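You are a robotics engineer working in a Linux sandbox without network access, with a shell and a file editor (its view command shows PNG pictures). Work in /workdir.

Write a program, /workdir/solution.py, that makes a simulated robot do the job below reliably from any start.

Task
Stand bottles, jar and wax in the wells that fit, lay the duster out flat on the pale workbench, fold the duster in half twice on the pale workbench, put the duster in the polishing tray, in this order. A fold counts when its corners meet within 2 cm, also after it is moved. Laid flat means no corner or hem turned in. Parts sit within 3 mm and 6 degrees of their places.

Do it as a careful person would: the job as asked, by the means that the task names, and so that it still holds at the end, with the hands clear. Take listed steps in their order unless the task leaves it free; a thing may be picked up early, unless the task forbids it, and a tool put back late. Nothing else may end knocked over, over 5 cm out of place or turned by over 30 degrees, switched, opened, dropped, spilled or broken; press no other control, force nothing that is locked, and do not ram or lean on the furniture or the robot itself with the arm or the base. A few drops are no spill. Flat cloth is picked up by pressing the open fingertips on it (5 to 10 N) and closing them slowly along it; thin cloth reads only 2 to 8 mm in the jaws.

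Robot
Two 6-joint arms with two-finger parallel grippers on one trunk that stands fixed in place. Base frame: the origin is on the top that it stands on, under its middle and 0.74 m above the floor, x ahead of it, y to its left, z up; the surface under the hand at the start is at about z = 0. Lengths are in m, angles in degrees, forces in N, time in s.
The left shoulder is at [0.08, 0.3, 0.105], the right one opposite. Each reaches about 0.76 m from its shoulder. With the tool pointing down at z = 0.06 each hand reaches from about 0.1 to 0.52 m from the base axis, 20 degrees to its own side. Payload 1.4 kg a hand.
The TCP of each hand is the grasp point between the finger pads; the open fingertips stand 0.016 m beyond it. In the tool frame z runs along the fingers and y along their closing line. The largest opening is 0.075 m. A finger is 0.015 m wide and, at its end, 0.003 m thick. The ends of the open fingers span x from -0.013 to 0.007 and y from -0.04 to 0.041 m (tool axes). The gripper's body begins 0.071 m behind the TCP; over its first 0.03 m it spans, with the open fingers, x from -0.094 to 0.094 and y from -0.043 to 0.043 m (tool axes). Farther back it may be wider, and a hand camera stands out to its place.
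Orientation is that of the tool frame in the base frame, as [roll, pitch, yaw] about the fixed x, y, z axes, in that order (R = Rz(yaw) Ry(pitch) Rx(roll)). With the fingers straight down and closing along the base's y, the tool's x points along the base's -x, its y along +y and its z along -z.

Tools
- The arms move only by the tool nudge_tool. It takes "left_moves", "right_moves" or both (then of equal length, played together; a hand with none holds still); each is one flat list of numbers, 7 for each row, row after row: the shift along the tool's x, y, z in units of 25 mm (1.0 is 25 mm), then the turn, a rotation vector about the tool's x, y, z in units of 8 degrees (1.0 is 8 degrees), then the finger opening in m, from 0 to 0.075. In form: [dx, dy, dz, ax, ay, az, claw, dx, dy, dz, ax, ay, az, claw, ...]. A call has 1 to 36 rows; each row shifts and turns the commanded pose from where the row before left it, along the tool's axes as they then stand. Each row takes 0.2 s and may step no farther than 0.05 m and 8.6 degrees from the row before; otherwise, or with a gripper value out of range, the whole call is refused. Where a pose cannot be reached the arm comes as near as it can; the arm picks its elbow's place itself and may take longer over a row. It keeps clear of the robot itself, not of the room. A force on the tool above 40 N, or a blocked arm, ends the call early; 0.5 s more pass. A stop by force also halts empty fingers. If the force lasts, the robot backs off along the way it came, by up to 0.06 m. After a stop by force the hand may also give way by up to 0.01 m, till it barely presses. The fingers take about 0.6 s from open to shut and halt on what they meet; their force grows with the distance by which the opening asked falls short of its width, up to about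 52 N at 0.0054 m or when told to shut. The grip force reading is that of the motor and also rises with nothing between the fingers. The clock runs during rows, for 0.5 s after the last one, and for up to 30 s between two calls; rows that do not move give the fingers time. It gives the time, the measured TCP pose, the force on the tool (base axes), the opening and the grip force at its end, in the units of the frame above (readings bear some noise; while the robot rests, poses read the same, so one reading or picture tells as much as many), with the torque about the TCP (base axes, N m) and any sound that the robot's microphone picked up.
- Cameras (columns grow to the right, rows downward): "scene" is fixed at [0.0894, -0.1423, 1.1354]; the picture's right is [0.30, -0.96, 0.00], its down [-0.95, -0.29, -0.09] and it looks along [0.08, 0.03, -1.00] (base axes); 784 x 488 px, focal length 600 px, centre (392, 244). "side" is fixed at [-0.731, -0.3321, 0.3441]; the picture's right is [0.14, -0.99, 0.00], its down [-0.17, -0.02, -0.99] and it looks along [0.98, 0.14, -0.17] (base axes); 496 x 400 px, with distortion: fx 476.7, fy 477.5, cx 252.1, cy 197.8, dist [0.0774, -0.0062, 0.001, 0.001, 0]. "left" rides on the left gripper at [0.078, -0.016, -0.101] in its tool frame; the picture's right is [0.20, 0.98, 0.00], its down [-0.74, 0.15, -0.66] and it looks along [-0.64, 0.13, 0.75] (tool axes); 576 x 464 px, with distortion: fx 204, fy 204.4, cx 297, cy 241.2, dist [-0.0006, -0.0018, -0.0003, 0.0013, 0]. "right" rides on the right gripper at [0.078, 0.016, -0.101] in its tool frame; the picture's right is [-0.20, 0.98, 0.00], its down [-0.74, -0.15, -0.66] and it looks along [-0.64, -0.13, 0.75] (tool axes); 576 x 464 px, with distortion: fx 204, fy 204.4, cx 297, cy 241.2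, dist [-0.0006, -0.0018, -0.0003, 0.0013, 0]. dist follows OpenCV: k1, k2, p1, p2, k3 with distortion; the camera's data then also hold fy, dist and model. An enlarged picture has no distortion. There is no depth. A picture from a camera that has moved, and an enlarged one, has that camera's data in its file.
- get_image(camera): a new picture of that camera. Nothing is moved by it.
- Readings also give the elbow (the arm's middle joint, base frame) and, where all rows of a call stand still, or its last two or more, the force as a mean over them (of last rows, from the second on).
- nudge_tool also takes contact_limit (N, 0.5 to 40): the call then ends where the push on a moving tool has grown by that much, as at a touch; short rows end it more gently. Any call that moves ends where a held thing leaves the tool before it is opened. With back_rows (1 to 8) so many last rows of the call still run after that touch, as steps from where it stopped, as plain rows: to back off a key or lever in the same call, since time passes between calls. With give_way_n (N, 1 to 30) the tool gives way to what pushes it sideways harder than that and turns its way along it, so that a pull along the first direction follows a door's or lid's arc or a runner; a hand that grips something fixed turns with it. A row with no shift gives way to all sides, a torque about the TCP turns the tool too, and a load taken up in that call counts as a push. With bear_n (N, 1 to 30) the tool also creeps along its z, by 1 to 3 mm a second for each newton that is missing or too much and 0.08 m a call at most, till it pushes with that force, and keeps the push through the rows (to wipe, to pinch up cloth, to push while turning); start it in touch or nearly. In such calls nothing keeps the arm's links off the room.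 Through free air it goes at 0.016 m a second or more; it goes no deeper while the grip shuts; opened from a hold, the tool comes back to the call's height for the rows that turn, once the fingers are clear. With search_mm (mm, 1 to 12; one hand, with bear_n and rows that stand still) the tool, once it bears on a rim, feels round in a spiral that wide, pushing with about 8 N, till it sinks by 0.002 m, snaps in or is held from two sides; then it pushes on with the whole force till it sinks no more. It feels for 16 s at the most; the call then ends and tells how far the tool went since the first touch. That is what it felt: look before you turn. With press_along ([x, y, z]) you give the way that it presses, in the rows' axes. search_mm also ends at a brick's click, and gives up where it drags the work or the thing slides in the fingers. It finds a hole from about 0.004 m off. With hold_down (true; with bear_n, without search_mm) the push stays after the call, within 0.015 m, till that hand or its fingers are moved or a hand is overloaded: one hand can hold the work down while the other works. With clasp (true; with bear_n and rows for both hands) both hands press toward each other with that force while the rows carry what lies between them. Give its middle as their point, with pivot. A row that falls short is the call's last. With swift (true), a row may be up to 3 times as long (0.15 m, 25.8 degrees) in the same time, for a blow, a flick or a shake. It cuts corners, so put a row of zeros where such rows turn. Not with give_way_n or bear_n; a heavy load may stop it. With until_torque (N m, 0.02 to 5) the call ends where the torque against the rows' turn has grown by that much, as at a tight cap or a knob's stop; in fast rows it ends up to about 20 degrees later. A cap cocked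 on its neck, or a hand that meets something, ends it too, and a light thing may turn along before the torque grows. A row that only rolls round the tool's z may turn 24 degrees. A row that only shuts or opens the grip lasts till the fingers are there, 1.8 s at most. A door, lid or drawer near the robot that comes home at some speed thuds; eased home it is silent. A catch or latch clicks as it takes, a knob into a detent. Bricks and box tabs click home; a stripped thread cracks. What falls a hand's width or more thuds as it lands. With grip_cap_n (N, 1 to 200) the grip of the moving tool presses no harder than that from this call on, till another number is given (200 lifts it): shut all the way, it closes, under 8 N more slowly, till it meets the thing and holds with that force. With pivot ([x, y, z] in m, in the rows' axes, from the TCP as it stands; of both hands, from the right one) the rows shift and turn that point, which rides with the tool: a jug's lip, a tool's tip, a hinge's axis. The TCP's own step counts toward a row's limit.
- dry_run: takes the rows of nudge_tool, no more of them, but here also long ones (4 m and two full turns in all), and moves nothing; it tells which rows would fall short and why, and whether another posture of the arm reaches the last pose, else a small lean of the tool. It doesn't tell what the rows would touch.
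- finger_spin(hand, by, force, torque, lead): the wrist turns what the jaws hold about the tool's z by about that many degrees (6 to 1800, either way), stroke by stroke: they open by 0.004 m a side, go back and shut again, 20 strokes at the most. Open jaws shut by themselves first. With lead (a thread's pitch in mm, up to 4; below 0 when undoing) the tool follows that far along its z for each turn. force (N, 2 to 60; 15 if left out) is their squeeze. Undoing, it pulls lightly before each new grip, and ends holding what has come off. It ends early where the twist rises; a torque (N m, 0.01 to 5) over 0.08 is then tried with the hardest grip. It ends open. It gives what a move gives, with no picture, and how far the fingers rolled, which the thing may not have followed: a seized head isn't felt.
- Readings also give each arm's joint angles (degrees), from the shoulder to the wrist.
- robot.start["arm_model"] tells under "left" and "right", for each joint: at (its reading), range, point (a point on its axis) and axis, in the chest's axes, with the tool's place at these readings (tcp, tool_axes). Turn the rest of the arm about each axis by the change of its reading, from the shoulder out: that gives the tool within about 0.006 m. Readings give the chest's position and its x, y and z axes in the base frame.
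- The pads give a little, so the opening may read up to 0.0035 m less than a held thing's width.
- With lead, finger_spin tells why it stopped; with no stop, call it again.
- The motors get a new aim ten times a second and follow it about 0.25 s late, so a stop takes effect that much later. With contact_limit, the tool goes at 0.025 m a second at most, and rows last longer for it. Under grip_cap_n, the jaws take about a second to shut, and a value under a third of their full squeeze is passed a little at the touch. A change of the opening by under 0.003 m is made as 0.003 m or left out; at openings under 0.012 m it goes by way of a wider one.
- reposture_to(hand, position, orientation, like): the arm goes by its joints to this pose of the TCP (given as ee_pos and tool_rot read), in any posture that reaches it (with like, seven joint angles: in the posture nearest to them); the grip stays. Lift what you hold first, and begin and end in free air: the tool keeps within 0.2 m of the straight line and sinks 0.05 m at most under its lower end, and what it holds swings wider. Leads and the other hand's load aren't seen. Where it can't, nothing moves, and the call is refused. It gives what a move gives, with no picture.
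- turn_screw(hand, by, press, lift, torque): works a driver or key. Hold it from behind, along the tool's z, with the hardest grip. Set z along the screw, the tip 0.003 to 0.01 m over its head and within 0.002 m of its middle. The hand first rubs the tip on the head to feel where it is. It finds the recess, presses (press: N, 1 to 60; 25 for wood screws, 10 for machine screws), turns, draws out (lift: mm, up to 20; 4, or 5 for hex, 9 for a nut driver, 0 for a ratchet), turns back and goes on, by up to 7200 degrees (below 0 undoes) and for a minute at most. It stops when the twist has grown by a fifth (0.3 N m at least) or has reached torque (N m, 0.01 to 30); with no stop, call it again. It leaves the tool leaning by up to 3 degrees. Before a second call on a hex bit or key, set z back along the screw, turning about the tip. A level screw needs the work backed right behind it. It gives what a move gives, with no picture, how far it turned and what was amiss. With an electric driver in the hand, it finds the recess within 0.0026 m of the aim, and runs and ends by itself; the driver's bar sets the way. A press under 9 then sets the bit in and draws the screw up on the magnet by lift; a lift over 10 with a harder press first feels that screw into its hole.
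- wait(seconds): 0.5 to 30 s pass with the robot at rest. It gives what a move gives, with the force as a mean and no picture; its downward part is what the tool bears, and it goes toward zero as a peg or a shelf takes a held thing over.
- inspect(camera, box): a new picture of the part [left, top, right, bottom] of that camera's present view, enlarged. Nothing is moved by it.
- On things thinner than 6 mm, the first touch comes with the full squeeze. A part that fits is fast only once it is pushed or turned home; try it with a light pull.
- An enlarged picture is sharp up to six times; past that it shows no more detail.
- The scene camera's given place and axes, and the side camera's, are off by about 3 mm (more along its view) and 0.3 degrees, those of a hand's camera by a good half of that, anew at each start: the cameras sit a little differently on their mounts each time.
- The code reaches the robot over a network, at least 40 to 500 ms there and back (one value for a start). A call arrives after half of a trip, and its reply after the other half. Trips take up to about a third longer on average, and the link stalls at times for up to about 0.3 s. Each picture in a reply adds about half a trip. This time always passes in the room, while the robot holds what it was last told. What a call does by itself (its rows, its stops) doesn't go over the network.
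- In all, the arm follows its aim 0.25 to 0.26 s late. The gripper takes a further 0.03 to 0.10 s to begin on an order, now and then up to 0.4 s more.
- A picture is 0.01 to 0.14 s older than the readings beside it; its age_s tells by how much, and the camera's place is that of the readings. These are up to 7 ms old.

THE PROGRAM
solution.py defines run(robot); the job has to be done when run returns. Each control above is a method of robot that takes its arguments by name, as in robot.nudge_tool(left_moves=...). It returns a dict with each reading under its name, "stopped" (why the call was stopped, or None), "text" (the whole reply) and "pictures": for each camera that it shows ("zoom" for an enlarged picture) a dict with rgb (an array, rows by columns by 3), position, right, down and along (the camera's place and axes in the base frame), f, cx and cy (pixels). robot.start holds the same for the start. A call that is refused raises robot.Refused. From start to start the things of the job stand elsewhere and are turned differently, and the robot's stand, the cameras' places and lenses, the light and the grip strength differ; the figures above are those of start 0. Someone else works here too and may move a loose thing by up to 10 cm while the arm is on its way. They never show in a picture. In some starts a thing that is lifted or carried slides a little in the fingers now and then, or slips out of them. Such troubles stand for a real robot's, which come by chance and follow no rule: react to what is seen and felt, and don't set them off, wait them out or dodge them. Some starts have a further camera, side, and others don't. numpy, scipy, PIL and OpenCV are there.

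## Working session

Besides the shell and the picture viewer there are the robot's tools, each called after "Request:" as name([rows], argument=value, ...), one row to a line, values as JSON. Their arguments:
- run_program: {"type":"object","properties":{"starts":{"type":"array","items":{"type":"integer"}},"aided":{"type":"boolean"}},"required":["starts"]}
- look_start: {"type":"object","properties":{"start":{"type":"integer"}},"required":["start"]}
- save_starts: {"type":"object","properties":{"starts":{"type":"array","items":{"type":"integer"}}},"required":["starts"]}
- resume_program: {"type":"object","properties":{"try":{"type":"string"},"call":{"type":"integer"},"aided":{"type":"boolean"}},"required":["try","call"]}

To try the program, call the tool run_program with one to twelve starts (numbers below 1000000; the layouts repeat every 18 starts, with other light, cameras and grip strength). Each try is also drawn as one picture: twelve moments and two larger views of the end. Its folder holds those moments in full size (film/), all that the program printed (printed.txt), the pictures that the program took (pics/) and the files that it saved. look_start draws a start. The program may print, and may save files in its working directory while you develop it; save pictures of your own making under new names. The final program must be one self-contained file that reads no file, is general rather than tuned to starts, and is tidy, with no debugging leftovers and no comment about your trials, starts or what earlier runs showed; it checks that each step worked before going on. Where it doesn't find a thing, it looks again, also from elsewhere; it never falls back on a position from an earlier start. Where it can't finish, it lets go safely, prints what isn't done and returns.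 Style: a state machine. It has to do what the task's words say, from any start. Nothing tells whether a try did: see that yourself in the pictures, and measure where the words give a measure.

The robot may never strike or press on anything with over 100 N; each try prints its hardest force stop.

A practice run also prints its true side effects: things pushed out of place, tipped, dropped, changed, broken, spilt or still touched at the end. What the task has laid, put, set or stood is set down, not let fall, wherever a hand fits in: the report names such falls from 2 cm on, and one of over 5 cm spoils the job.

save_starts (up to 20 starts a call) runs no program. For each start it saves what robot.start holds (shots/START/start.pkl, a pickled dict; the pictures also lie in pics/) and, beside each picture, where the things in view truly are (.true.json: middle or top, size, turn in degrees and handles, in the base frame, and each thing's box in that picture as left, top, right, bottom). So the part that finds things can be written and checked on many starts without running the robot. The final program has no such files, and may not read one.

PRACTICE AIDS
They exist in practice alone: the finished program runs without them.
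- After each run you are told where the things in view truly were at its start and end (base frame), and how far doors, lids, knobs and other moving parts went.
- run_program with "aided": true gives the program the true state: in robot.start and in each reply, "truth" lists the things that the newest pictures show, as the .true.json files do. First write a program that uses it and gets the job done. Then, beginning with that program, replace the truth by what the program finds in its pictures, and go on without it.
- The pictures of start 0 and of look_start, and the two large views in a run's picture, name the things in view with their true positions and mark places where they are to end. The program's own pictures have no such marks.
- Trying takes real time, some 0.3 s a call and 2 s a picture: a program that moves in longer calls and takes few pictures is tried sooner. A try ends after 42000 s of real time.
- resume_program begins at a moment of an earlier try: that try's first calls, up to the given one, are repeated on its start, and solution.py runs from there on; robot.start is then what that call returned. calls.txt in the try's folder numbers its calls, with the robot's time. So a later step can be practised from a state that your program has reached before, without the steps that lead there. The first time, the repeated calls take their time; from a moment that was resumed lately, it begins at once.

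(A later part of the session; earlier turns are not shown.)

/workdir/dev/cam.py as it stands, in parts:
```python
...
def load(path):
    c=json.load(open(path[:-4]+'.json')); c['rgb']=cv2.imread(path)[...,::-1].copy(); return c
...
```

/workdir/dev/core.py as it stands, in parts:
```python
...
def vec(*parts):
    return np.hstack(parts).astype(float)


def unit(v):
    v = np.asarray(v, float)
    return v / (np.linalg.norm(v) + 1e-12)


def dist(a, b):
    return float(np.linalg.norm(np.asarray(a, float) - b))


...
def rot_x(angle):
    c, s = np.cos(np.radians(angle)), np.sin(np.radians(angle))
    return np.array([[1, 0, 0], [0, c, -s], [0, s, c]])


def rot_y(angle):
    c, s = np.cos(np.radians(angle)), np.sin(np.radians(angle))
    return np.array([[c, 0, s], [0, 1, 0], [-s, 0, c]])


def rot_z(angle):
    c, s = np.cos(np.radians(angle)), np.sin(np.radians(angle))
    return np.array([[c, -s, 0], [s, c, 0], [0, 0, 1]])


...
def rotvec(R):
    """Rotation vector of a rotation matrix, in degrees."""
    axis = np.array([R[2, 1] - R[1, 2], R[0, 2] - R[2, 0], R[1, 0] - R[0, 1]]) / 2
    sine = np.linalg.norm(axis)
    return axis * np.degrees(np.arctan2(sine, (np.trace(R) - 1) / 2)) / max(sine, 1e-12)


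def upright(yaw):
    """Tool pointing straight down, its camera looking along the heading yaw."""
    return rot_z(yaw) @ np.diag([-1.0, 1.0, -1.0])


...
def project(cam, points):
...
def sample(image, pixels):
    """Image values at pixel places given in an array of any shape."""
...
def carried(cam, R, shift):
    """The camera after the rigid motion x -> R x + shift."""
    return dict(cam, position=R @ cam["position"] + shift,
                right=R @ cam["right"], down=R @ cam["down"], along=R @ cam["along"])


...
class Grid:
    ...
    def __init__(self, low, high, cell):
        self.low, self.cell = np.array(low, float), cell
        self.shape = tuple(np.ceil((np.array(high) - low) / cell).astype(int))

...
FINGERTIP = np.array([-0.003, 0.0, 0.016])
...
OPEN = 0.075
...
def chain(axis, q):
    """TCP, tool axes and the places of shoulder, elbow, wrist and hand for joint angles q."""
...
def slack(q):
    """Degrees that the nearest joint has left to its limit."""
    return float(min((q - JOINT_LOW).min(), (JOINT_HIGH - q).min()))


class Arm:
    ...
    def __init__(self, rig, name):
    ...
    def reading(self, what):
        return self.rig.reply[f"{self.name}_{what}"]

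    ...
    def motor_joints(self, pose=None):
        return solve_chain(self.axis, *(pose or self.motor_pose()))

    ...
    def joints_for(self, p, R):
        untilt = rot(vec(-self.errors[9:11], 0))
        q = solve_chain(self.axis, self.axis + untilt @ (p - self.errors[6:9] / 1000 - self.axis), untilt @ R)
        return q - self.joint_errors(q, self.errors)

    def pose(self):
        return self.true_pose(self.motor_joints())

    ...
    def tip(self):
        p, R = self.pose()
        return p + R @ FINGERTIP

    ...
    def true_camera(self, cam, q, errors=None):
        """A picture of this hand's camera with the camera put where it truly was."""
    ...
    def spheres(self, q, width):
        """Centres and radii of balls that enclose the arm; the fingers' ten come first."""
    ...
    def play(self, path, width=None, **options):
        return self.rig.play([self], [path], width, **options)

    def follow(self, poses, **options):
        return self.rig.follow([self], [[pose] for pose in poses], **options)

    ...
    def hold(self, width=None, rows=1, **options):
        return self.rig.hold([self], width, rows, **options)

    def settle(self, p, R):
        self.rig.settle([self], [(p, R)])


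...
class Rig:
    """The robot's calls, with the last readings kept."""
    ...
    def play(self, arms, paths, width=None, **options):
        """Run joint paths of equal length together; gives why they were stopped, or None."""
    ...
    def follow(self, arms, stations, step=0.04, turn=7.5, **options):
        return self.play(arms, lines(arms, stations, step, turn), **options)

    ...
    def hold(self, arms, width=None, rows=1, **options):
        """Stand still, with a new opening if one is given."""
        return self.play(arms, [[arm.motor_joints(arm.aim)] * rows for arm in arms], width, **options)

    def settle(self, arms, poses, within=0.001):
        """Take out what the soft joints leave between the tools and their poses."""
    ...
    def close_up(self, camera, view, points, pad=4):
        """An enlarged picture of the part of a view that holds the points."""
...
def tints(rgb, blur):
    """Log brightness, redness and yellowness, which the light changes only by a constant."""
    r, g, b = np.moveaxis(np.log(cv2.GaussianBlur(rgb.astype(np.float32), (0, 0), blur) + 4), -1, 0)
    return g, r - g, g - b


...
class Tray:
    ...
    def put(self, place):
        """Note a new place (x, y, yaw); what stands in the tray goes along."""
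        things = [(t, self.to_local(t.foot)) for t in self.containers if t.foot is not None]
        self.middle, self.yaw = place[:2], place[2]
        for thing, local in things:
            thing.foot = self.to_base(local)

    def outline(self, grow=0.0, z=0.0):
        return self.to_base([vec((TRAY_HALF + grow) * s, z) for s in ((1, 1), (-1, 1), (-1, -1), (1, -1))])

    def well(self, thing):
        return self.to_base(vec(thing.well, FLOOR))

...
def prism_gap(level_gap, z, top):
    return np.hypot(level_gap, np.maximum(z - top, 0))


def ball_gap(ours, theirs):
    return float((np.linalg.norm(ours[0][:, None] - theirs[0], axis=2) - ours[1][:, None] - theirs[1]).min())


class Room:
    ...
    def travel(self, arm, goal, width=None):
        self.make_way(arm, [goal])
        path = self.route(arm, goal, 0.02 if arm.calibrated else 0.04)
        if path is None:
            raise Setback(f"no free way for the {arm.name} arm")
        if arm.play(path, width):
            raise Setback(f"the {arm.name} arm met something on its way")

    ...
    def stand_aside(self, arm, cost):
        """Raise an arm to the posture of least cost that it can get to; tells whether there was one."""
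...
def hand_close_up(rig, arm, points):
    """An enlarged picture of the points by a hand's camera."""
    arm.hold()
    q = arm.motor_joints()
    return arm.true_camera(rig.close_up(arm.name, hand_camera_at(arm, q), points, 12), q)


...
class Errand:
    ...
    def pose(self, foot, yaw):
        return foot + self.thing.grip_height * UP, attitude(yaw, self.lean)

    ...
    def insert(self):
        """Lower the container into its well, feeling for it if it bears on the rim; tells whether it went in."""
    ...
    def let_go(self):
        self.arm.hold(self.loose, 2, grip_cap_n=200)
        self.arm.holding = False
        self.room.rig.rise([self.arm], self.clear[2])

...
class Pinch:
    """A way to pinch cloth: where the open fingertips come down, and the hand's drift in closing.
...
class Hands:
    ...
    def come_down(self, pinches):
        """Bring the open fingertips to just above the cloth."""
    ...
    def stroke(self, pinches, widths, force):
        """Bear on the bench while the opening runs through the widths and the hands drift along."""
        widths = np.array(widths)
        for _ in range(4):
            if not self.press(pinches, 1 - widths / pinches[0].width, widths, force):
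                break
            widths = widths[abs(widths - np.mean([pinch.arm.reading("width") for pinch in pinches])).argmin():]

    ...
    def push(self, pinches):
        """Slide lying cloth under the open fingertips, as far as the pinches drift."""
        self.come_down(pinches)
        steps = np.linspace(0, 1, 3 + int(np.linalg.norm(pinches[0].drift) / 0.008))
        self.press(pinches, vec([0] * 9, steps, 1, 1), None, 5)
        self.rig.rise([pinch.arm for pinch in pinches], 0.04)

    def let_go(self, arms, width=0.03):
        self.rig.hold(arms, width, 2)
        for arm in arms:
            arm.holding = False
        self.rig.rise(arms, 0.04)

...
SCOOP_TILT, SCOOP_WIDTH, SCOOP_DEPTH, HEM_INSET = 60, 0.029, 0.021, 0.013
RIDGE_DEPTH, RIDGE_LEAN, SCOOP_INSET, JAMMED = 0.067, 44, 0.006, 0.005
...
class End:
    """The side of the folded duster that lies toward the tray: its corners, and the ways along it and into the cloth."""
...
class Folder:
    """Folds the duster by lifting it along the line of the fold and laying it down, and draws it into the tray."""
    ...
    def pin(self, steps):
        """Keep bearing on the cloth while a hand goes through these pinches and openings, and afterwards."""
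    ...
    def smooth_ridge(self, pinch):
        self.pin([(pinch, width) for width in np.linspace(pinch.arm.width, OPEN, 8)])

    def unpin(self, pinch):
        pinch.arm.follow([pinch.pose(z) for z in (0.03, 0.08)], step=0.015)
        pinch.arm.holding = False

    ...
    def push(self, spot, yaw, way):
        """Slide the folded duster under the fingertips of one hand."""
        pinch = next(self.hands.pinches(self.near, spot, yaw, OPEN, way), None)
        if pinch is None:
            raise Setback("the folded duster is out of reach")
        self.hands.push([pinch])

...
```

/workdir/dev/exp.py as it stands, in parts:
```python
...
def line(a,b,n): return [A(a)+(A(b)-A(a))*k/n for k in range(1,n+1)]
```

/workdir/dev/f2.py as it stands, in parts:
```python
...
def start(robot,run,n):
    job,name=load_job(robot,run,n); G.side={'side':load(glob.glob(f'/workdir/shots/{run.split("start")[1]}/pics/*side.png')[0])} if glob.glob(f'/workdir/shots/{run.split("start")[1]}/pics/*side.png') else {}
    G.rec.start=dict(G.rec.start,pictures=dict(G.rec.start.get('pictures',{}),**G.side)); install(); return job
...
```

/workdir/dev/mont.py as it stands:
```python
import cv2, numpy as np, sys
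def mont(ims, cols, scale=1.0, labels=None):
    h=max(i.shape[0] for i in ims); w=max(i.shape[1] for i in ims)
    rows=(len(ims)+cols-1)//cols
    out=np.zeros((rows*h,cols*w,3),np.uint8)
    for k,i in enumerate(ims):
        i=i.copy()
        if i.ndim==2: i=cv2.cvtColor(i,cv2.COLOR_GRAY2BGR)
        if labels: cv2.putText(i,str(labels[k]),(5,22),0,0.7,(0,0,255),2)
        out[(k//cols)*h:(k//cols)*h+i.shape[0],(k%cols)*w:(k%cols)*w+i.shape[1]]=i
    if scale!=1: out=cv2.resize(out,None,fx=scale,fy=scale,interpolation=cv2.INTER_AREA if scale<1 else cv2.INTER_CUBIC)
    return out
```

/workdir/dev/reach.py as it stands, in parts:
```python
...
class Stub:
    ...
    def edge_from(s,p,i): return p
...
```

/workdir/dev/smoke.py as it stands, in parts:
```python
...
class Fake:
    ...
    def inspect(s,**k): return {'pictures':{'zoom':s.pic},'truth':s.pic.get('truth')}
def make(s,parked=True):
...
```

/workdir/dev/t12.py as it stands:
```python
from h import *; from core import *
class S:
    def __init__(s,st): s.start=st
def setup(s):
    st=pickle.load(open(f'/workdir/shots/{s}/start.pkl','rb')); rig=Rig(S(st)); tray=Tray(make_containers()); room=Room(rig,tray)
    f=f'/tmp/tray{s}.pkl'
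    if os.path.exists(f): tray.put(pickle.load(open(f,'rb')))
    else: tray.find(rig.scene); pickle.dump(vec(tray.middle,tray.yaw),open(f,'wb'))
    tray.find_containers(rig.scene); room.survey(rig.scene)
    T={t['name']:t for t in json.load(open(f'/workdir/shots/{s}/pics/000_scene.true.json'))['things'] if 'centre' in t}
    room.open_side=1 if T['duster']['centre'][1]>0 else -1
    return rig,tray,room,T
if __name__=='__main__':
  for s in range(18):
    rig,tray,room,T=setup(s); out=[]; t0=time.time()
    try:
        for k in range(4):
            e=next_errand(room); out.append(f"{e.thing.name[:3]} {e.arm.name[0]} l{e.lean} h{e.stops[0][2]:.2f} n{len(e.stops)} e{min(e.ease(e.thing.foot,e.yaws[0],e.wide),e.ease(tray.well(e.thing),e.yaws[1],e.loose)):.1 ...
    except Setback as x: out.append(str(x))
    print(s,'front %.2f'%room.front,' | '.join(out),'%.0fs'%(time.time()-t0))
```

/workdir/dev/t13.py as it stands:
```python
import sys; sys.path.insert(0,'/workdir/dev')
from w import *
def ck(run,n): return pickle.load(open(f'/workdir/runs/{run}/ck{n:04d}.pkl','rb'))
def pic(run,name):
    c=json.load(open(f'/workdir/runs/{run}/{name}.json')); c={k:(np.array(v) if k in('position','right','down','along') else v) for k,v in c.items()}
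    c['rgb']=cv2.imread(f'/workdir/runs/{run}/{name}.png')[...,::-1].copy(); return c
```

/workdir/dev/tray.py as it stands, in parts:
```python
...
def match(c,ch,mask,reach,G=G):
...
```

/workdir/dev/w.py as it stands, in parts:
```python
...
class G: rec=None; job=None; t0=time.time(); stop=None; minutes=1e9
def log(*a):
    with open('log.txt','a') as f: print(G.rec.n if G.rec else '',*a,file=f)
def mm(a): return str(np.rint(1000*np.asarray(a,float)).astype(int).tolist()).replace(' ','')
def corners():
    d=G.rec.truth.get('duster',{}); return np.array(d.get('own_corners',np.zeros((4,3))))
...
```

```bash
cd /workdir; cat > dev/fing.py <<'EOF'
from t13 import *
import pickle
st=pickle.load(open('/workdir/shots/9/start.pkl','rb')) if os.path.exists('/workdir/shots/9/start.pkl') else None
cam=load('/workdir/runs/120_start21/v0424_rightz.png'); d=json.load(open('/workdir/runs/120_start21/v0424_rightz.json')); r=d['r']
def toolcam(cam,r,name):
    ro,pi,ya=r[name+'_tool_rot']; R=rot_z(ya)@rot_y(pi)@rot_x(ro); p=vec(r[name+'_ee_pos']); return carried(cam,R.T,-R.T@p)
ims=[]
for cam,r,name in((cam,r,'right'),(st['pictures']['right'],st,'right')):
    c=toolcam(cam,r,name); ys,zs=np.arange(-0.075,0.075,0.00025),np.arange(0.025,-0.075,-0.00025)
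    P=np.dstack(np.broadcast_arrays(0.004,ys[None,:],zs[:,None])); im=(255*(sample(c['rgb'],project(c,P))/255.)**0.5).astype(np.uint8)[...,::-1].copy()
    for z in np.arange(0.016,-0.07,-0.01): v=int((0.025-z)/0.00025); cv2.line(im,(0,v),(600,v),(0,255,0),1)
    for y in np.arange(-0.07,0.071,0.01): u=int((y+0.075)/0.00025); cv2.line(im,(u,0),(u,400),(0,200,0),1)
    ims.append(im)
cv2.imwrite('/workdir/view/m.png',np.hstack(ims))
EOF
dev/py dev/fing.py
```

```text
(no output)
```

View /workdir/view/m.png

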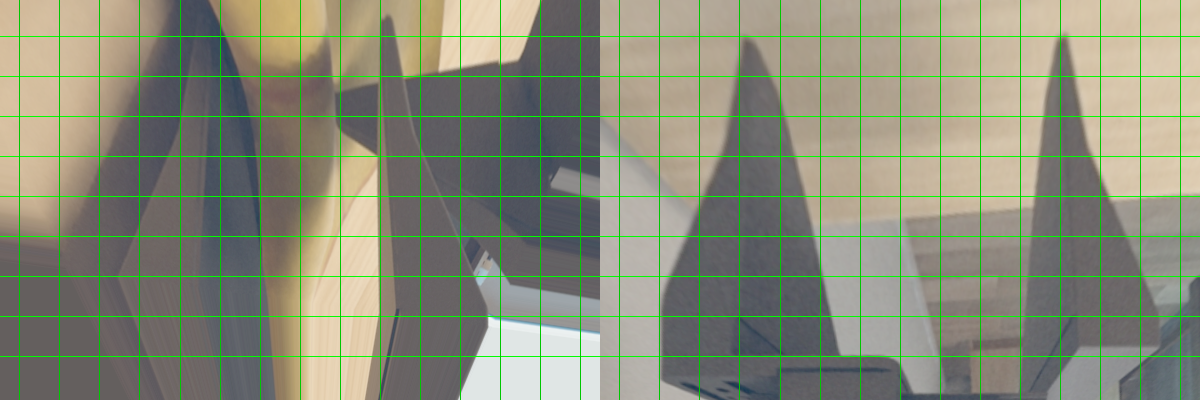

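```bash
cd /workdir; cat dev/smoke.py | head -60; cat > dev/flat.py <<'EOF'
from smoke import *
def clear(room,arm,q,w):
    c,r=arm.spheres(q,w); c,r=c[14:],r[14:]; x,y,z=c.T
    g=[prism_gap(room.tray.gap(c),z,RIM_TOP),z]+[prism_gap(np.maximum(np.hypot(x-t.foot[0],y-t.foot[1])-t.radius,0),z,t.foot[2]+t.height) for t in room.tray.containers]
    return (np.min(g,0)-r).min()
for st in(9,0):
  for yaw in(90,-90):
    job,fake=make(st); room=job.room; s=room.open_side; job.tray.put(vec(0.28,-0.295*s,yaw)); F=Folder(job.hands); arm=F.far
    for t in job.tray.containers: t.foot=job.tray.well(t)
    print('side',s,'rack x %.2f'%job.tray.containers[0].foot[0])
    for tilt,w in((60,.029),(69,.04)):
      for yw in(0,-15*s):
        print(' tilt',tilt,'yaw',yw,end=': ')
        for y in(-0.035,-0.005,0.025):
          for x in(0.25,0.31,0.37):
            R=upright(yw)@rot_x(-tilt*s); p=vec(x,y*s,0.003)+np.sign(R[2,1])*R[:,1]*w/2-R@FINGERTIP; q=arm.joints_for(p,R)
            print('%3d/%-3d'%(slack(q),1000*clear(room,arm,q,w)),end=' ')
          print('|',end=' ')
        print()
EOF
dev/py dev/flat.py
```

```text
from w import *
from t12 import setup
from scipy.spatial.transform import Rotation as Ro
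class Fake:
    Refused=RuntimeError
    def __init__(s,st):
        s.start=st; s.rep=dict(st); s.pic=st['pictures']['scene']; s.thick=0.0019; s.rows=0
        s.pose={n:(np.array(st[n+'_ee_pos']),Ro.from_euler('xyz',st[n+'_tool_rot'],degrees=True).as_matrix()) for n in('left','right')}
    def nudge_tool(s,**k):
        s.rep=dict(s.rep,stopped=None,text='',truth=None)
        for n in('left','right'):
            p,R=s.pose[n]
            for r in np.reshape(k.get(n+'_moves',[]),(-1,7)):
                lim=3 if k.get('swift') else 1; s.rows+=1
                assert np.linalg.norm(r[:3])*.025<=.05*lim and np.linalg.norm(r[3:6])*8<=8.6*lim and 0<=r[6]<=.075,r
                p=p+R@r[:3]*.025; R=R@rot(r[3:6]*8); s.rep[n+'_width']=max(r[6],s.thick)
            s.pose[n]=p,R; s.rep[n+'_ee_pos']=p; s.rep[n+'_tool_rot']=Ro.from_matrix(R).as_euler('xyz',degrees=True)
        return s.rep
    def wait(s,**k): return s.rep
    def get_image(s,camera,**k): return {'pictures':{camera:s.start['pictures'].get(camera,s.pic) if camera!='scene' else s.pic},'truth':s.pic.get('truth')}
    def inspect(s,**k): return {'pictures':{'zoom':s.pic},'truth':s.pic.get('truth')}
def make(s,parked=True):
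    os.makedirs('/tmp/off',exist_ok=True); os.chdir('/tmp/off')
    rig,tray,room,T=setup(s); fake=Fake(rig.robot.start); G.rec=QuietRec(fake,save=False); job=Job(G.rec); job.tray.put(vec(tray.middle,tray.yaw))
    job.tray.find_containers(rig.scene); job.room.survey(rig.scene); job.room.open_side=room.open_side
    for a in job.rig.arms: a.calibrated=True
    P=job.room.grid.places(); job.room.bare|=(abs(P[...,1])<0.55)&(P[...,0]<job.room.front); job.room.survey(rig.scene)
    if parked:
        for t in job.tray.containers: t.foot=job.tray.well(t)
        job.tray.put(vec(0.28,-0.295*room.open_side,tray.yaw+wrap(90-tray.yaw,180))); job.spreader=Spreader(job.hands)
    return job,fake
if __name__=='__main__':
    install()
    if 'e' in sys.argv[1]:
        job,fake=make(9,False); Container.fit_top=lambda t,c,l,top:(top[:2],1)
        for k in range(4):
            e=next_errand(job.room); fake.thick=2*e.thing.radius; e.run(); e.thing.foot=job.tray.well(e.thing)
    if 'f' in sys.argv[1]:
      for s in range(36):
        job,fake=make(s); t0=time.time(); room=job.room
        try:
            o=search_duster(room); o=outline_in(room,fake.pic,o.rim.min(0)-.05,o.rim.max(0)+.05,level=0.015); job.spreader.toss(o)
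            pts=patch((0.1,min(-0.17*room.open_side,0.3*room.open_side)),(0.55,max(-0.17*room.open_side,0.3*room.open_side))); room.clear_view(pts)
            cover=in_picture(fake.pic,project(fake.pic,patch((0.11,-0.17),(0.5,0.22),15))).mean()
            print(s,'ok %.1fs'%(time.time()-t0),[room.hidden(a,a.motor_joints(),pts).mean().round(2) for a in job.rig.arms],cover)
        except Setback as e: print(s,e)
    if 's' in sys.argv[1]:
        for f in [f for r in('029','037','038','039','040','041') for f in sorted(glob.glob(f'/workdir/runs/{r}_start9/v*scenez.png'))][::2]:
            job,fake=make(9); fake.pic=load(f); t0=time.time(); G.rec.note(fake.pic)
            for a in job.rig.arms: job.room.stand_aside(a,lambda q:-abs(q[0]))
            try: o=outline_in(job.room,fake.pic,(0.05,-0.2),(0.56,0.4)); job.spreader.step(o); print(f[14:],'%.2f'%o.share,'%.1fs'%(time.time()-t0))
            except Setback as e: print(f[14:],e)
side 1 rack x 0.16
 tilt 60 yaw 0:  20/27   26/27   24/27  |  22/36   29/36   26/36  |  25/47   31/47   29/47  | 
 tilt 60 yaw -15:   8/24   21/24   34/24  |  10/23   23/35   37/35  |  14/27   26/45   40/45  | 
 tilt 69 yaw 0:  15/11   18/11   16/11  |  17/14   21/14   19/14  |  20/24   25/24   22/24  | 
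 tilt 69 yaw -15:   2/-2   16/9    28/9   |   5/-8   18/14   32/14  |   9/-6   21/22   35/22  | 
side 1 rack x 0.40
 tilt 60 yaw 0:  20/27   26/-12  24/-34 |  22/36   29/6    26/-7  |  25/47   31/31   29/21  | 
 tilt 60 yaw -15:   8/24   21/23   34/-31 |  10/35   23/34   37/-9  |  14/45   26/45   40/18  | 
 tilt 69 yaw 0:  15/11   18/-18  16/-45 |  17/14   21/-3   19/-20 |  20/24   25/20   22/4   | 
 tilt 69 yaw -15:   2/9    16/9    28/-35 |   5/14   18/14   32/-18 |   9/22   21/22   35/7   | 
side -1 rack x 0.16
 tilt 60 yaw 0:  20/27   26/27   24/27  |  22/36   29/36   26/36  |  25/47   31/47   29/47  | 
 tilt 60 yaw 15:   8/5    21/24   34/24  |  10/4    23/35   37/35  |  14/10   26/45   40/45  | 
 tilt 69 yaw 0:  15/11   18/11   16/11  |  17/14   21/14   19/14  |  20/20   25/24   22/24  | 
 tilt 69 yaw 15:   2/-22  16/9    28/9   |   5/-28  18/14   32/14  |   9/-23  21/22   35/22  | 
side -1 rack x 0.40
 tilt 60 yaw 0:  20/27   26/-2   24/-17 |  22/36   29/12   26/0   |  25/47   31/35   29/25  | 
 tilt 60 yaw 15:   8/24   21/24   34/-15 |  10/35   23/35   37/-1  |  14/45   26/45   40/22  | 
 tilt 69 yaw 0:  15/11   18/-14  16/-38 |  17/14   21/-1   19/-19 |  20/24   25/20   22/8   | 
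 tilt 69 yaw 15:   2/9    16/9    28/-30 |   5/14   18/14   32/-16 |   9/22   21/22   35/8   | 
```

```bash
cd /workdir; cat dev/t13.py | head -30; cat > dev/tun.py <<'EOF'
"""rectified mouths of logged tunnel looks"""
from t13 import *
from mont import mont
import re
def looks(runs):
    for run in runs:
        for l in open(f'/workdir/runs/{run}/log.txt'):
            m=re.match(r'(\d+) +tunnel (\S+) corner (\S+) h (\S+) outer (\S+) (\S+)',l)
            if not m: continue
            n=int(m[1]); cks=[int(f[-8:-4]) for f in glob.glob(f'/workdir/runs/{run}/ck*.pkl') if int(f[-8:-4])<n]
            f=glob.glob(f'/workdir/runs/{run}/v{n:04d}_*z.png')
            if not cks or not f: continue
            job=ck(run,max(cks))[0]; cam=load(f[0]); r=json.load(open(f[0][:-3]+'json'))['r']; job.rig.reply=r; arm=job.folder.far
            cam=arm.true_camera(cam,arm.motor_joints()); R=arm.pose()[1]; along=unit(-R[:2,0])
            yield run,n,cam,np.array(eval(m[5]))/1000,along,np.array(eval(m[2]))/1000,np.array(eval(m[6]))/1000
if __name__=='__main__':
    ims=[];labs=[]
    for run,n,cam,outer,along,mouth,C in looks([f'120_start{s}' for s in(20,21,25,26,28)]):
        insets,heights=np.arange(-0.012,0.1,0.0005),np.arange(-0.018,0.034,0.0005); feet=outer-insets[:,None]*along
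        wall=np.dstack(np.broadcast_arrays(feet[:,:1],feet[:,1:],heights)); rgb=sample(cam['rgb'],project(cam,wall)); t=tints(rgb,0.8)
        a=rgb.transpose(1,0,2)[::-1,:,::-1].copy(); y=np.clip((t[2]-np.median(t[2][:,:8]))*200+100,0,255).astype(np.uint8).T[::-1]; g=np.clip((t[0]-np.median(t[0][:,:8]))*110+230,0,255).astype(np.uint8).T[::-1]
        u=int((((outer-mouth)@along)+0.012)/0.0005); cv2.line(a,(u,70),(u,104),(255,0,0),1)
        ims.append(np.hstack([a,np.dstack([y]*3),np.dstack([g]*3)])); labs.append(f'{run[9:]}:{n}')
    cv2.imwrite('/workdir/view/m.png',mont(ims,2,1,labs))
EOF
dev/py dev/tun.py
```

```text
import sys; sys.path.insert(0,'/workdir/dev')
from w import *
def ck(run,n): return pickle.load(open(f'/workdir/runs/{run}/ck{n:04d}.pkl','rb'))
def pic(run,name):
    c=json.load(open(f'/workdir/runs/{run}/{name}.json')); c={k:(np.array(v) if k in('position','right','down','along') else v) for k,v in c.items()}
    c['rgb']=cv2.imread(f'/workdir/runs/{run}/{name}.png')[...,::-1].copy(); return c
```

View /workdir/view/m.png

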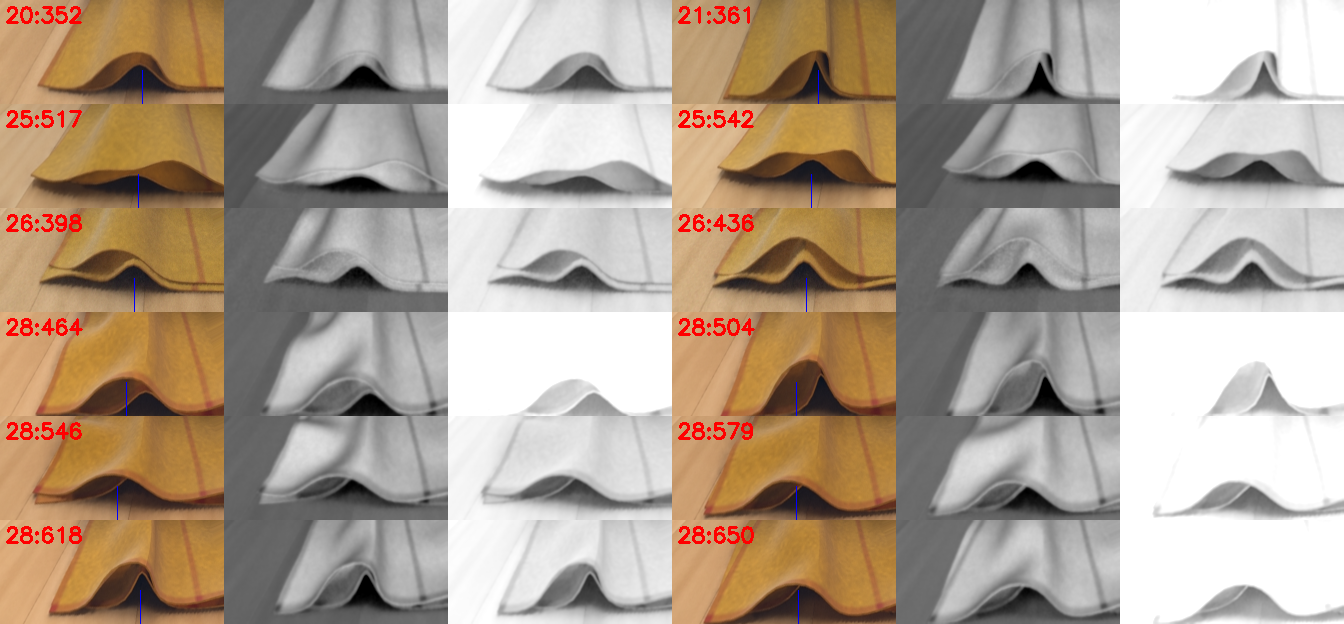

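```bash
cd /workdir; cat > dev/tun2.py <<'EOF'
from tun import *
def tunnel(outer,along,cam):
    insets, heights = np.arange(-0.012, 0.1, 0.0005), np.arange(-0.028, 0.034, 0.0005)
    feet = outer - insets[:, None] * along
    wall = np.dstack(np.broadcast_arrays(feet[:, :1], feet[:, 1:], heights))
    rgb=sample(cam["rgb"], project(cam, wall)); yellow = tints(rgb, 1.0)[2]
    wood, weave = np.median(yellow[:10]), np.median(yellow[insets > 0.06, -30:])
    cloth = yellow - np.minimum.accumulate(yellow, 1) > (weave - wood) / 2
    span = np.flatnonzero(cloth[:, heights < 0.02].any(1))
    edge = ndimage.uniform_filter1d(ndimage.median_filter(heights[cloth[span].argmax(1)], 7), 11)
    sides = np.array([np.minimum.accumulate(edge), np.minimum.accumulate(edge[::-1])[::-1]])
    clear = edge - sides.max(0)
    k = int(np.median(np.flatnonzero(clear >= 0.6 * clear.max())))
    a=rgb.transpose(1,0,2)[::-1,:,::-1].copy()
    for u,h in zip(span,edge): a[len(heights)-1-int((h+0.028)/0.0005),u]=(0,255,0)
    cv2.line(a,(int(span[k]),100),(int(span[k]),124),(255,0,0),1)
    return a,clear.max()
if __name__=='__main__':
    ims=[];labs=[]
    for run,n,cam,outer,along,mouth,C in looks([f'120_start{s}' for s in(20,21,25,26,28)]):
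        a,h=tunnel(outer,along,cam); ims.append(cv2.resize(a,None,fx=1.4,fy=1.4)); labs.append(f'{run[9:]}:{n} h{1000*h:.0f}')
    cv2.imwrite('/workdir/view/m.png',mont(ims,4,1,labs))
EOF
dev/py dev/tun2.py; sed -n '/^def start/,$p' dev/f2.py
```

```text
def start(robot,run,n):
    job,name=load_job(robot,run,n); G.side={'side':load(glob.glob(f'/workdir/shots/{run.split("start")[1]}/pics/*side.png')[0])} if glob.glob(f'/workdir/shots/{run.split("start")[1]}/pics/*side.png') else {}
    G.rec.start=dict(G.rec.start,pictures=dict(G.rec.start.get('pictures',{}),**G.side)); install(); return job
def lag(F,tag,at,pic=True):
    rig=F.rig; pts=np.array([vec(at[:2]+np.array([a*.03,b*.05]),z) for a in(-1,1) for b in(-1,1) for z in(0,0.045)])
    rig.close_up('side',G.side['side'],pts); C=corners(); o=np.argsort(C[:,1]); lo,hi=sorted(o[:2]),sorted(o[2:])
    log('   ',tag,'w',float(F.near.reading('width')),'z',mm(F.near.tip()[2]),'len',mm([C[0,1]-C[1,1],C[3,1]-C[2,1]]),'d',mm((C[0]-C[3])[:2]),mm((C[1]-C[2])[:2]))
def trial(F,spot,yaw,ends,force,z,pace=0.005):
    H,arm=F.hands,F.near; log('trial',mm(spot),ends,force,z); p=F.upright_pinch(arm,spot,yaw,OPEN)
    if arm.tip()[2]>0.1: F.come_over(p,0.014)
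    else: arm.hold(OPEN,2); arm.follow([p.pose(0.014)]); arm.settle(*p.pose(0.014))
    arm.follow([p.pose(0.006)],step=0.008); lag(F,'before',spot)
    for end in ends:
        arm.hold(OPEN,3); H.stroke([p],closing(OPEN,end,pace),force); arm.follow([p.pose(z)]*2,step=0.008); lag(F,'stroke',spot)
    ws=vec(np.arange(end-0.008,0.013,-0.008),0,0,0); arm.hold(ws,len(ws)); arm.hold(rows=2,grip_cap_n=40); arm.hold(grip_cap_n=200); lag(F,'shut',spot)
    arm.follow([p.pose(0.06)],step=0.015); lag(F,'up',vec(spot,0)); arm.follow([p.pose(0.012)],step=0.015)
    for k,w in enumerate((0.025,0.025,0.03)):
        arm.follow([p.pose(0.014)]); arm.hold(w,2); arm.follow([p.pose(0.005)],step=0.008); H.stroke([p],[w]*7+list(np.arange(w,OPEN,0.007))+[OPEN]*2,6)
    arm.follow([p.pose(0.03)],step=0.015); lag(F,'undone',spot)
def come_over(F,pinch,height,hold_z=0.03):
    arm,other,pose=pinch.arm,F.rig.other(pinch.arm),pinch.pose(height)
    ws=[Wish(arm,vec(pinch.spot,0.065),pinch.R,pinch.width,(10,10,10))]
    if other.holding:
        place=vec(other.tip()[:2],hold_z)
        aside=grant(F.room,[[Wish(other,place,upright(other.attitude[0]),give=(3,10,3)),Wish(arm,vec(pinch.spot,0.008),pose[1],pinch.width,FIXED)]])[0][0]
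        log('   aside',ang(aside[1])); other.follow([aside],step=0.015); other.settle(*aside); ws.append(Wish(other,place,aside[1],give=FIXED))
    F.room.travel(arm,arm.joints_for(*grant(F.room,[ws])[0][0]),pinch.width)
    arm.follow([pose],step=0.015); arm.settle(*pose)
def ang(Rm):
    yaw=heading(Rm[:,1])-90; roll=np.degrees(np.arcsin(Rm[2,1])); z=rot_z(-yaw)@Rm[:,2]
    return 'yaw%4d roll%4d lean%4d'%(yaw,roll,np.degrees(np.arctan2(z[0],-z[2])))
def ruck2(F,p,ends,z):
    H,arm=F.hands,p.arm; come_over(F,p,0.016); arm.follow([p.pose(0.006)],step=0.008); lag(F,'before',p.spot)
    for k,end in enumerate(ends):
        if k: arm.follow([p.pose(0.018)]*2,step=0.008); arm.hold(OPEN,3); arm.follow([p.pose(0.007)],step=0.008)
        H.stroke([p],closing(OPEN,end,0.005),8); lag(F,'stroke',p.spot)
    arm.follow([p.pose(z+0.005)]*2,step=0.008); lag(F,'raised',p.spot)
    arm.hold(0.0,3); H.clamp([p],0.0); lag(F,'shut',p.spot); log('   w',[float(a.reading('width')) for a in F.rig.arms])
def take2(F,o,ends_e,ends_c,z=0.018,bias=0.0,lean_c=0):
    closed,loose=Sheet(o).ends(vec(1,0)); v=unit(loose-closed); off=vec(0,bias*F.side)
    spots=[closed+0.022*v+off,loose-0.018*v+off]
    ruck2(F,F.upright_pinch(F.near,spots[1],heading(v),OPEN),ends_e,z)
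    ruck2(F,Pinch(F.far,spots[0],heading(v),lean_c,OPEN),ends_c,z)
    return spots
def strokes(F,p,ends):
    H,arm=F.hands,p.arm; arm.follow([p.pose(0.006)],step=0.008)
    for k,end in enumerate(ends):
        if k: arm.follow([p.pose(0.018)]*2,step=0.008); arm.hold(OPEN,3); arm.follow([p.pose(0.007)],step=0.008)
        H.stroke([p],closing(OPEN,end,0.005),8); lag(F,'stroke',p.spot); log('     tip',mm(arm.tip()),mm(corners()[:,:2]))
def shut(F,p,z,lean):
    arm=p.arm; q=Pinch(arm,p.spot,p.yaw,lean,OPEN)
    arm.follow([p.pose(z+0.005),q.pose(z+0.002)],step=0.008); arm.settle(*q.pose(z))
    for k in range(4):
        arm.hold(vec(0.013,0,0,0),4); F.hands.clamp([q],0.0); lag(F,'shut',p.spot); log('     w',[float(a.reading('width')) for a in F.rig.arms],mm(arm.tip()),mm(corners()[:,:2]))
        if arm.reading('width')<0.005: break
        arm.hold(0.025,2); arm.follow([(q.pose(z)[0]+[0,0.005*(-1)**k,0],q.pose(z)[1])])
def take3(F,o,ends_e,ends_c,z=0.018,bias=0.0,lean_e=-42,lean_c=10,lean_c2=30):
    closed,loose=Sheet(o).ends(vec(1,0)); v=unit(loose-closed); off=vec(0,bias*F.side)
    spots=[closed+0.022*v+off,loose-0.018*v+off]
    p=F.upright_pinch(F.near,spots[1],heading(v),OPEN); F.come_over(p,0.016); strokes(F,p,ends_e); shut(F,p,z,lean_e)
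    p=Pinch(F.far,spots[0],heading(v),lean_c,OPEN); arm=F.far
    log('   gaps',[mm(F.room.clearance(arm,arm.joints_for(*p.pose(h)),OPEN,touching=True)) for h in(0,0.03,0.065)],mm(F.room.clearance(F.near,F.near.motor_joints(),0,touching=True,others=False)))
    ws=[Wish(arm,vec(p.spot,0.065),p.R,OPEN,(10,10,10)),Wish(F.near,F.near.tip(),F.near.pose()[1],give=FIXED)]
    F.room.travel(arm,arm.joints_for(*grant(F.room,[ws])[0][0]),OPEN); arm.follow([p.pose(0.016)],step=0.015); arm.settle(*p.pose(0.016))
    strokes(F,p,ends_c); shut(F,p,z,lean_c2)
    return spots
def shut(F,p,z):
    arm=p.arm; arm.follow([p.pose(z+0.005)]*2,step=0.008)
    for k in range(4):
        ws=vec(np.arange(arm.width-0.004,0.0125,-0.004),0,0,0); arm.hold(ws,len(ws)); F.hands.clamp([p],0.0); lag(F,'shut',p.spot); log('     w',[float(a.reading('width')) for a in F.rig.arms],mm(arm.tip()),mm(corners()[:,:2]))
        if arm.reading('width')<0.005: break
        arm.hold(0.025,2); arm.follow([(p.pose(z+0.005)[0]+[0,0.005*(-1)**k,0],p.pose(z)[1])])
def take3(F,o,ends_e,ends_c,z=0.018,bias=0.0,lean_c=20):
    closed,loose=Sheet(o).ends(vec(1,0)); v=unit(loose-closed); off=vec(0,bias*F.side)
    spots=[closed+0.022*v+off,loose-0.018*v+off]
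    p=F.upright_pinch(F.near,spots[1],heading(v),OPEN); F.come_over(p,0.016); strokes(F,p,ends_e); shut(F,p,z)
    p=Pinch(F.far,spots[0],heading(v),lean_c,OPEN); arm=F.far
    aside=grant(F.room,[[Wish(F.near,vec(spots[1],0.025),upright(heading(v)),give=(3,10,3)),Wish(arm,vec(p.spot,0.012),p.R,OPEN,FIXED)]])[0][0]
    log('   aside',ang(aside[1])); F.near.follow([aside],step=0.015); F.near.settle(*aside)
    held=Wish(F.near,vec(spots[1],0.025),aside[1],give=FIXED)
    way=[c[0] for c in grant(F.room,[[Wish(arm,vec(p.spot-[0,dy*F.side],h),p.R,OPEN,(10,10,10)),held] for dy,h in((0,0.05),(0.03,0.07),(0.08,0.09))])][::-1]
    F.room.travel(arm,arm.joints_for(*way[0]),OPEN); arm.follow(way[1:]+[p.pose(0.018)],step=0.015); arm.settle(*p.pose(0.018)); lag(F,'over',p.spot); peek(F,'over',p.spot+[0.07,0])
    strokes(F,p,ends_c); shut(F,p,z)
    return spots
```

View /workdir/view/m.png

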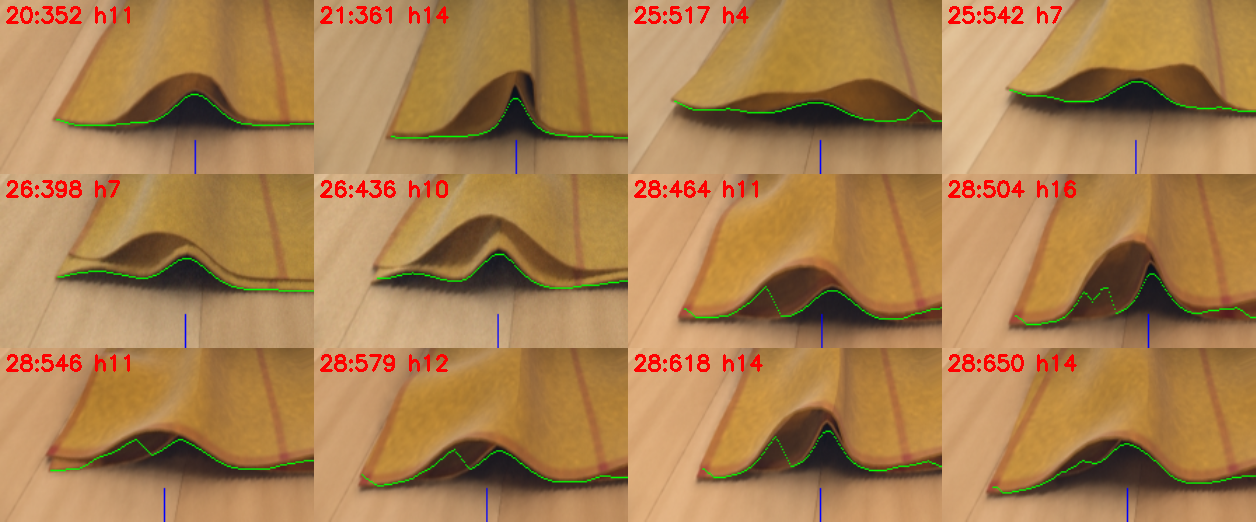

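```bash
cd /workdir; sed -i 's|> (weave - wood) / 2|> (weave - wood) / 4|' dev/tun2.py; dev/py dev/tun2.py; cp view/m.png view/t.png
cp -r parts parts_old16
cat > dev/g1.py <<'EOF'
"""scoop variants"""
from w import *
import f2
DRY=False
def tunnel(self, cam):
    insets, heights = np.arange(-0.012, 0.1, 0.0005), np.arange(-0.028, 0.04, 0.0005)
    feet = self.outer - insets[:, None] * self.along
    wall = np.dstack(np.broadcast_arrays(feet[:, :1], feet[:, 1:], heights))
    rgb=sample(cam["rgb"], project(cam, wall)); yellow = tints(rgb, 1.0)[2]
    wood, weave = np.median(yellow[:10]), np.median(yellow[insets > 0.06, -30:])
    cloth = yellow - np.minimum.accumulate(yellow, 1) > (weave - wood) / 4
    cloth = ndimage.binary_opening(cloth,np.ones((3,1)))
    span = np.flatnonzero(cloth[:, heights < 0.03].any(1)&((yellow-wood>(weave-wood)/2).any(1)))
    if len(span)<100: return self.outer,self.outer,0.0
    edge = ndimage.uniform_filter1d(ndimage.median_filter(heights[cloth[span].argmax(1)], 7), 11)
    sides = np.array([np.minimum.accumulate(edge), np.minimum.accumulate(edge[::-1])[::-1]])
    clear = edge - sides.max(0)
    k = int(np.median(np.flatnonzero(clear >= 0.6 * clear.max())))
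    a=rgb.transpose(1,0,2)[::-1,:,::-1].copy()
    for u,h in zip(span,edge): a[len(heights)-1-int(round((h+0.028)/0.0005)),u]=(0,255,0)
    cv2.line(a,(int(span[k]),110),(int(span[k]),136),(255,0,0),1); cv2.imwrite(f't{G.rec.n:04d}.png',a)
    level, places = sides[:, k].min(), feet[span[[k, 0]]]
    return *(places + (level - 0.001) * (places - cam["position"][:2]) / (cam["position"][2] - level)), clear.max()
def two(F):
    C=corners(); return C[np.argsort(F.side*C[:,1])[:2]] if not DRY else np.zeros((2,3))
def shot(F,tag,side=False):
    F.far.hold(); G.rec.inspect(camera=F.far.name,box=[160,110,420,300])
    C=corners(); k=G.pair; p,R=F.far.pose()
    log('   ',tag,float(F.far.reading('width')),'tip',mm(F.far.tip()),mm(C[k]),'tool',mm((C[k]-F.far.tip())@R),'d',mm(dist(*C[k])))
    if side and 'side' in G.rec.start['pictures']: F.rig.close_up('side',G.rec.start['pictures']['side'],np.array([vec(F.far.tip()[:2]+[a*.05,F.side*b],z) for a in(-1,1) for b in(-.04,.1) for z in(0,.06)]))
def spat(F,end,place,depth,z,width,tilt):
    R = upright(end.yaw) @ rot_x(-tilt * F.side)
    return vec(place + depth * end.inward, z) + np.sign(R[2, 1]) * R[:, 1] * width / 2 - R @ FINGERTIP, R
def ridge(F,end,D,gather,depth=RIDGE_DEPTH,step=0.002,force=8):
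    """inner finger D inside the open edge; gather counts from the edge (or from the outer finger if that is on cloth)"""
    edge=end.outline.edge_from(end.outer + depth * end.inward, -end.along); width=min(D,OPEN)-gather
    spot=edge-(D-OPEN/2)*end.along
    P=[Pinch(F.near, spot, end.yaw - 90 * F.side, lean, OPEN, -OPEN / 2 * end.along,step) for lean in np.linspace(0, RIDGE_LEAN, 9)]
    F.hands.come_down(P[:1])
    ws=[OPEN]*10+list(np.arange(OPEN,min(D+0.008,OPEN),-0.007))+list(np.arange(min(D+0.007,OPEN),width-0.0005,-0.0033).repeat(2))+[width]
    F.hands.stroke(P[:1],ws,force); F.pin([(p,width) for p in P])
    return P[-1]
def look(F,end,w,tilt):
    arm=F.far
    F.room.travel(arm, arm.joints_for(*spat(F,end, end.outer + 0.01 * end.along, -0.035, 0.035,0.029,60)), w)
    return see(F,end)
def see(F,end):
    cam=hand_close_up(F.rig, F.far, [vec(end.outer - inset * end.along, z) for inset in (-0.012, 0.1) for z in (-0.028, 0.04)])
    r=tunnel(end,cam) if not DRY else (end.outer-0.03*end.along,end.outer-0.015*end.along,0.012)
    log('  tunnel',mm(r[0]),'corner',mm(r[1]),'h',mm(r[2]),'outer',mm(end.outer),mm(corners()[G.pair])); return r
def trial(F,o,D,gather,tilt=69,w=0.04,first=0.021,depth=RIDGE_DEPTH,more=(),over=0.0,step=0.002,keep=False):
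    end=End(o,F.side); arm=F.far; C=corners(); G.pair=np.argsort(F.side*C[:,1])[:2]
    log('trial',D,gather,tilt,w,first,depth,more,over,mm(C[G.pair]))
    P=ridge(F,end,D,gather,depth,step)
    mouth,corner,h=look(F,end,w,tilt)
    for g in more:
        F.pin([(P,x) for x in np.linspace(F.near.width,F.near.width-g,4)]); mouth,corner,h=see(F,end)
    if h<0.005:
        F.smooth_ridge(P); F.unpin(P); log('  no tunnel'); return
    pose=lambda at,d,z,width=w,t=tilt: spat(F,end,at,d,z,width,t)
    arm.follow([pose(mouth,-0.02,0.014,w,62),pose(mouth,-0.014,0.0035)],step=0.012); arm.settle(*pose(mouth,-0.014,0.0035))
    arm.follow([pose(mouth,first,0.0035)],step=0.006); shot(F,'entered')
    F.smooth_ridge(P)
    goal=corner + ((end.outer - corner) @ end.along - SCOOP_INSET - 0.006) * end.along
    arm.follow([pose(goal,SCOOP_DEPTH+over,0.005)]+[pose(goal,SCOOP_DEPTH,0.006)]*(over>0),step=0.004); shot(F,'in')
    ws=vec(np.arange(w - 0.005, 0.0125, -0.005), 0, 0, 0); sh=1-ws/w
    path=[arm.joints_for(*pose(goal,SCOOP_DEPTH,0.006+0.007*s,x,tilt+(60-tilt)*min(1.3*s,1))) for x,s in zip(ws,sh)]
    if np.linalg.norm(rotvec(chain(arm.axis,path[-4])[1].T@chain(arm.axis,path[-3])[1]))>8: log('big')
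    arm.play(path,ws); arm.hold(rows=2, grip_cap_n=40); F.unpin(P)
    arm.follow([pose(goal,SCOOP_DEPTH, 0.03, 0,60)], step=0.01, grip_cap_n=200); shot(F,'shut',True)
    if keep: arm.holding=True; return
    arm.follow([pose(goal,SCOOP_DEPTH, 0.008, 0,60)],step=0.01); arm.follow([pose(goal,SCOOP_DEPTH,0.005,0.02,60)],width=0.02); arm.hold()
    arm.follow([pose(goal,-0.02, 0.005, 0.02,60),pose(goal,-0.03,0.05,0.02,60)], step=0.01)
def place(job,goal=(0.35,0.05)):
    F=job.folder; o=job.look()
    for _ in range(2):
        e=End(o,F.side); way=vec(goal)*[1,F.side]-e.outer
        if (abs(way)<0.015).all(): break
        F.push(o.middle,-90*F.side,way); o=job.look()
    return o
EOF
cat > dev/g1dry.py <<'EOF'
from reach import *
import g1
g1.DRY=True; g1.hand_close_up=lambda *a:None
for st in(9,0):
  for yaw in(90,-90):
    job,fake=make(st); room=job.room; s=room.open_side; job.tray.put(vec(0.28,-0.295*s,yaw)); job.folder=F=Folder(job.hands)
    for t in job.tray.containers: t.foot=job.tray.well(t)
    gaps_=[]; play=Rig.play
    def spy(rig,arms,paths,width=None,**k):
        r=play(rig,arms,paths,width,**k)
        gaps_.append(ball_gap(*(a.spheres(a.motor_joints(a.aim),a.width) for a in rig.arms))); return r
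    Rig.play=spy
    for v in((.048,.014),(.07,.022),(.089,.022),(.048,.014,69,.04,.021,.058)):
        for a in job.rig.arms: a.holding=False; room.stand_aside(a,lambda q:-abs(q[0]))
        o=Stub(vec(0,0),(.178,.356),0); o=Stub(vec(.35,.05*s)-End(o,s).outer,(.178,.356),0); gaps_.clear(); fake.rows=0
        try: g1.trial(F,o,*v); print(st,yaw,v,'ok',mm(min(gaps_)),fake.rows)
        except Setback as e: print(st,yaw,v,e)
    Rig.play=play
EOF
dev/py dev/g1dry.py
```

```text
9 90 (0.048, 0.014) ok 34 148
9 90 (0.07, 0.022) ok 32 149
9 90 (0.089, 0.022) ok 30 145
9 90 (0.048, 0.014, 69, 0.04, 0.021, 0.058) ok 26 148
9 -90 (0.048, 0.014) ok 34 148
9 -90 (0.07, 0.022) ok 32 149
9 -90 (0.089, 0.022) ok 30 145
9 -90 (0.048, 0.014, 69, 0.04, 0.021, 0.058) ok 26 148
0 90 (0.048, 0.014) ok 34 154
0 90 (0.07, 0.022) ok 32 149
0 90 (0.089, 0.022) ok 30 145
0 90 (0.048, 0.014, 69, 0.04, 0.021, 0.058) ok 26 154
0 -90 (0.048, 0.014) ok 34 154
0 -90 (0.07, 0.022) ok 32 149
0 -90 (0.089, 0.022) ok 30 145
0 -90 (0.048, 0.014, 69, 0.04, 0.021, 0.058) ok 26 154
```

View /workdir/view/t.png

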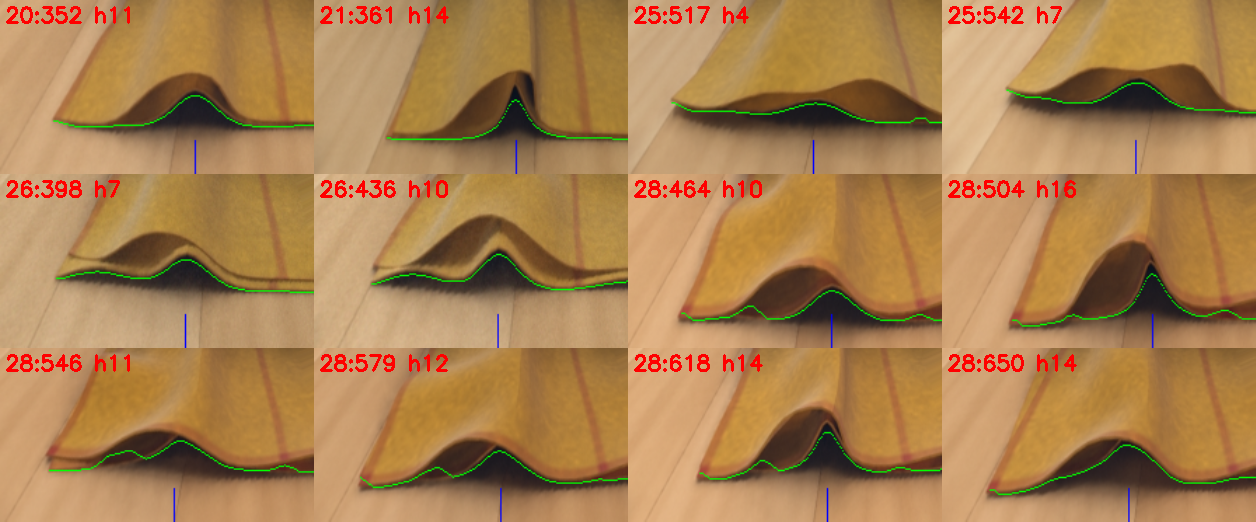

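```bash
cd /workdir; cat > solution.py <<'EOF'
import sys; sys.path.insert(0,'/workdir/dev')
from g1 import *
def run(robot):
    job=f2.start(robot,'085_start9',330); job.folder.__init__(job.hands); F=job.folder
    for v in (dict(D=.048,gather=.014),dict(D=.070,gather=.018,more=(.006,)),dict(D=.048,gather=.010,more=(.008,.008)),dict(D=.089,gather=.022,step=0,first=.012)):
        try: trial(F,place(job),**v)
        except Setback as e: log('XX',e); job.let_go()
    job.look()
EOF
```

```text
(no output)
```

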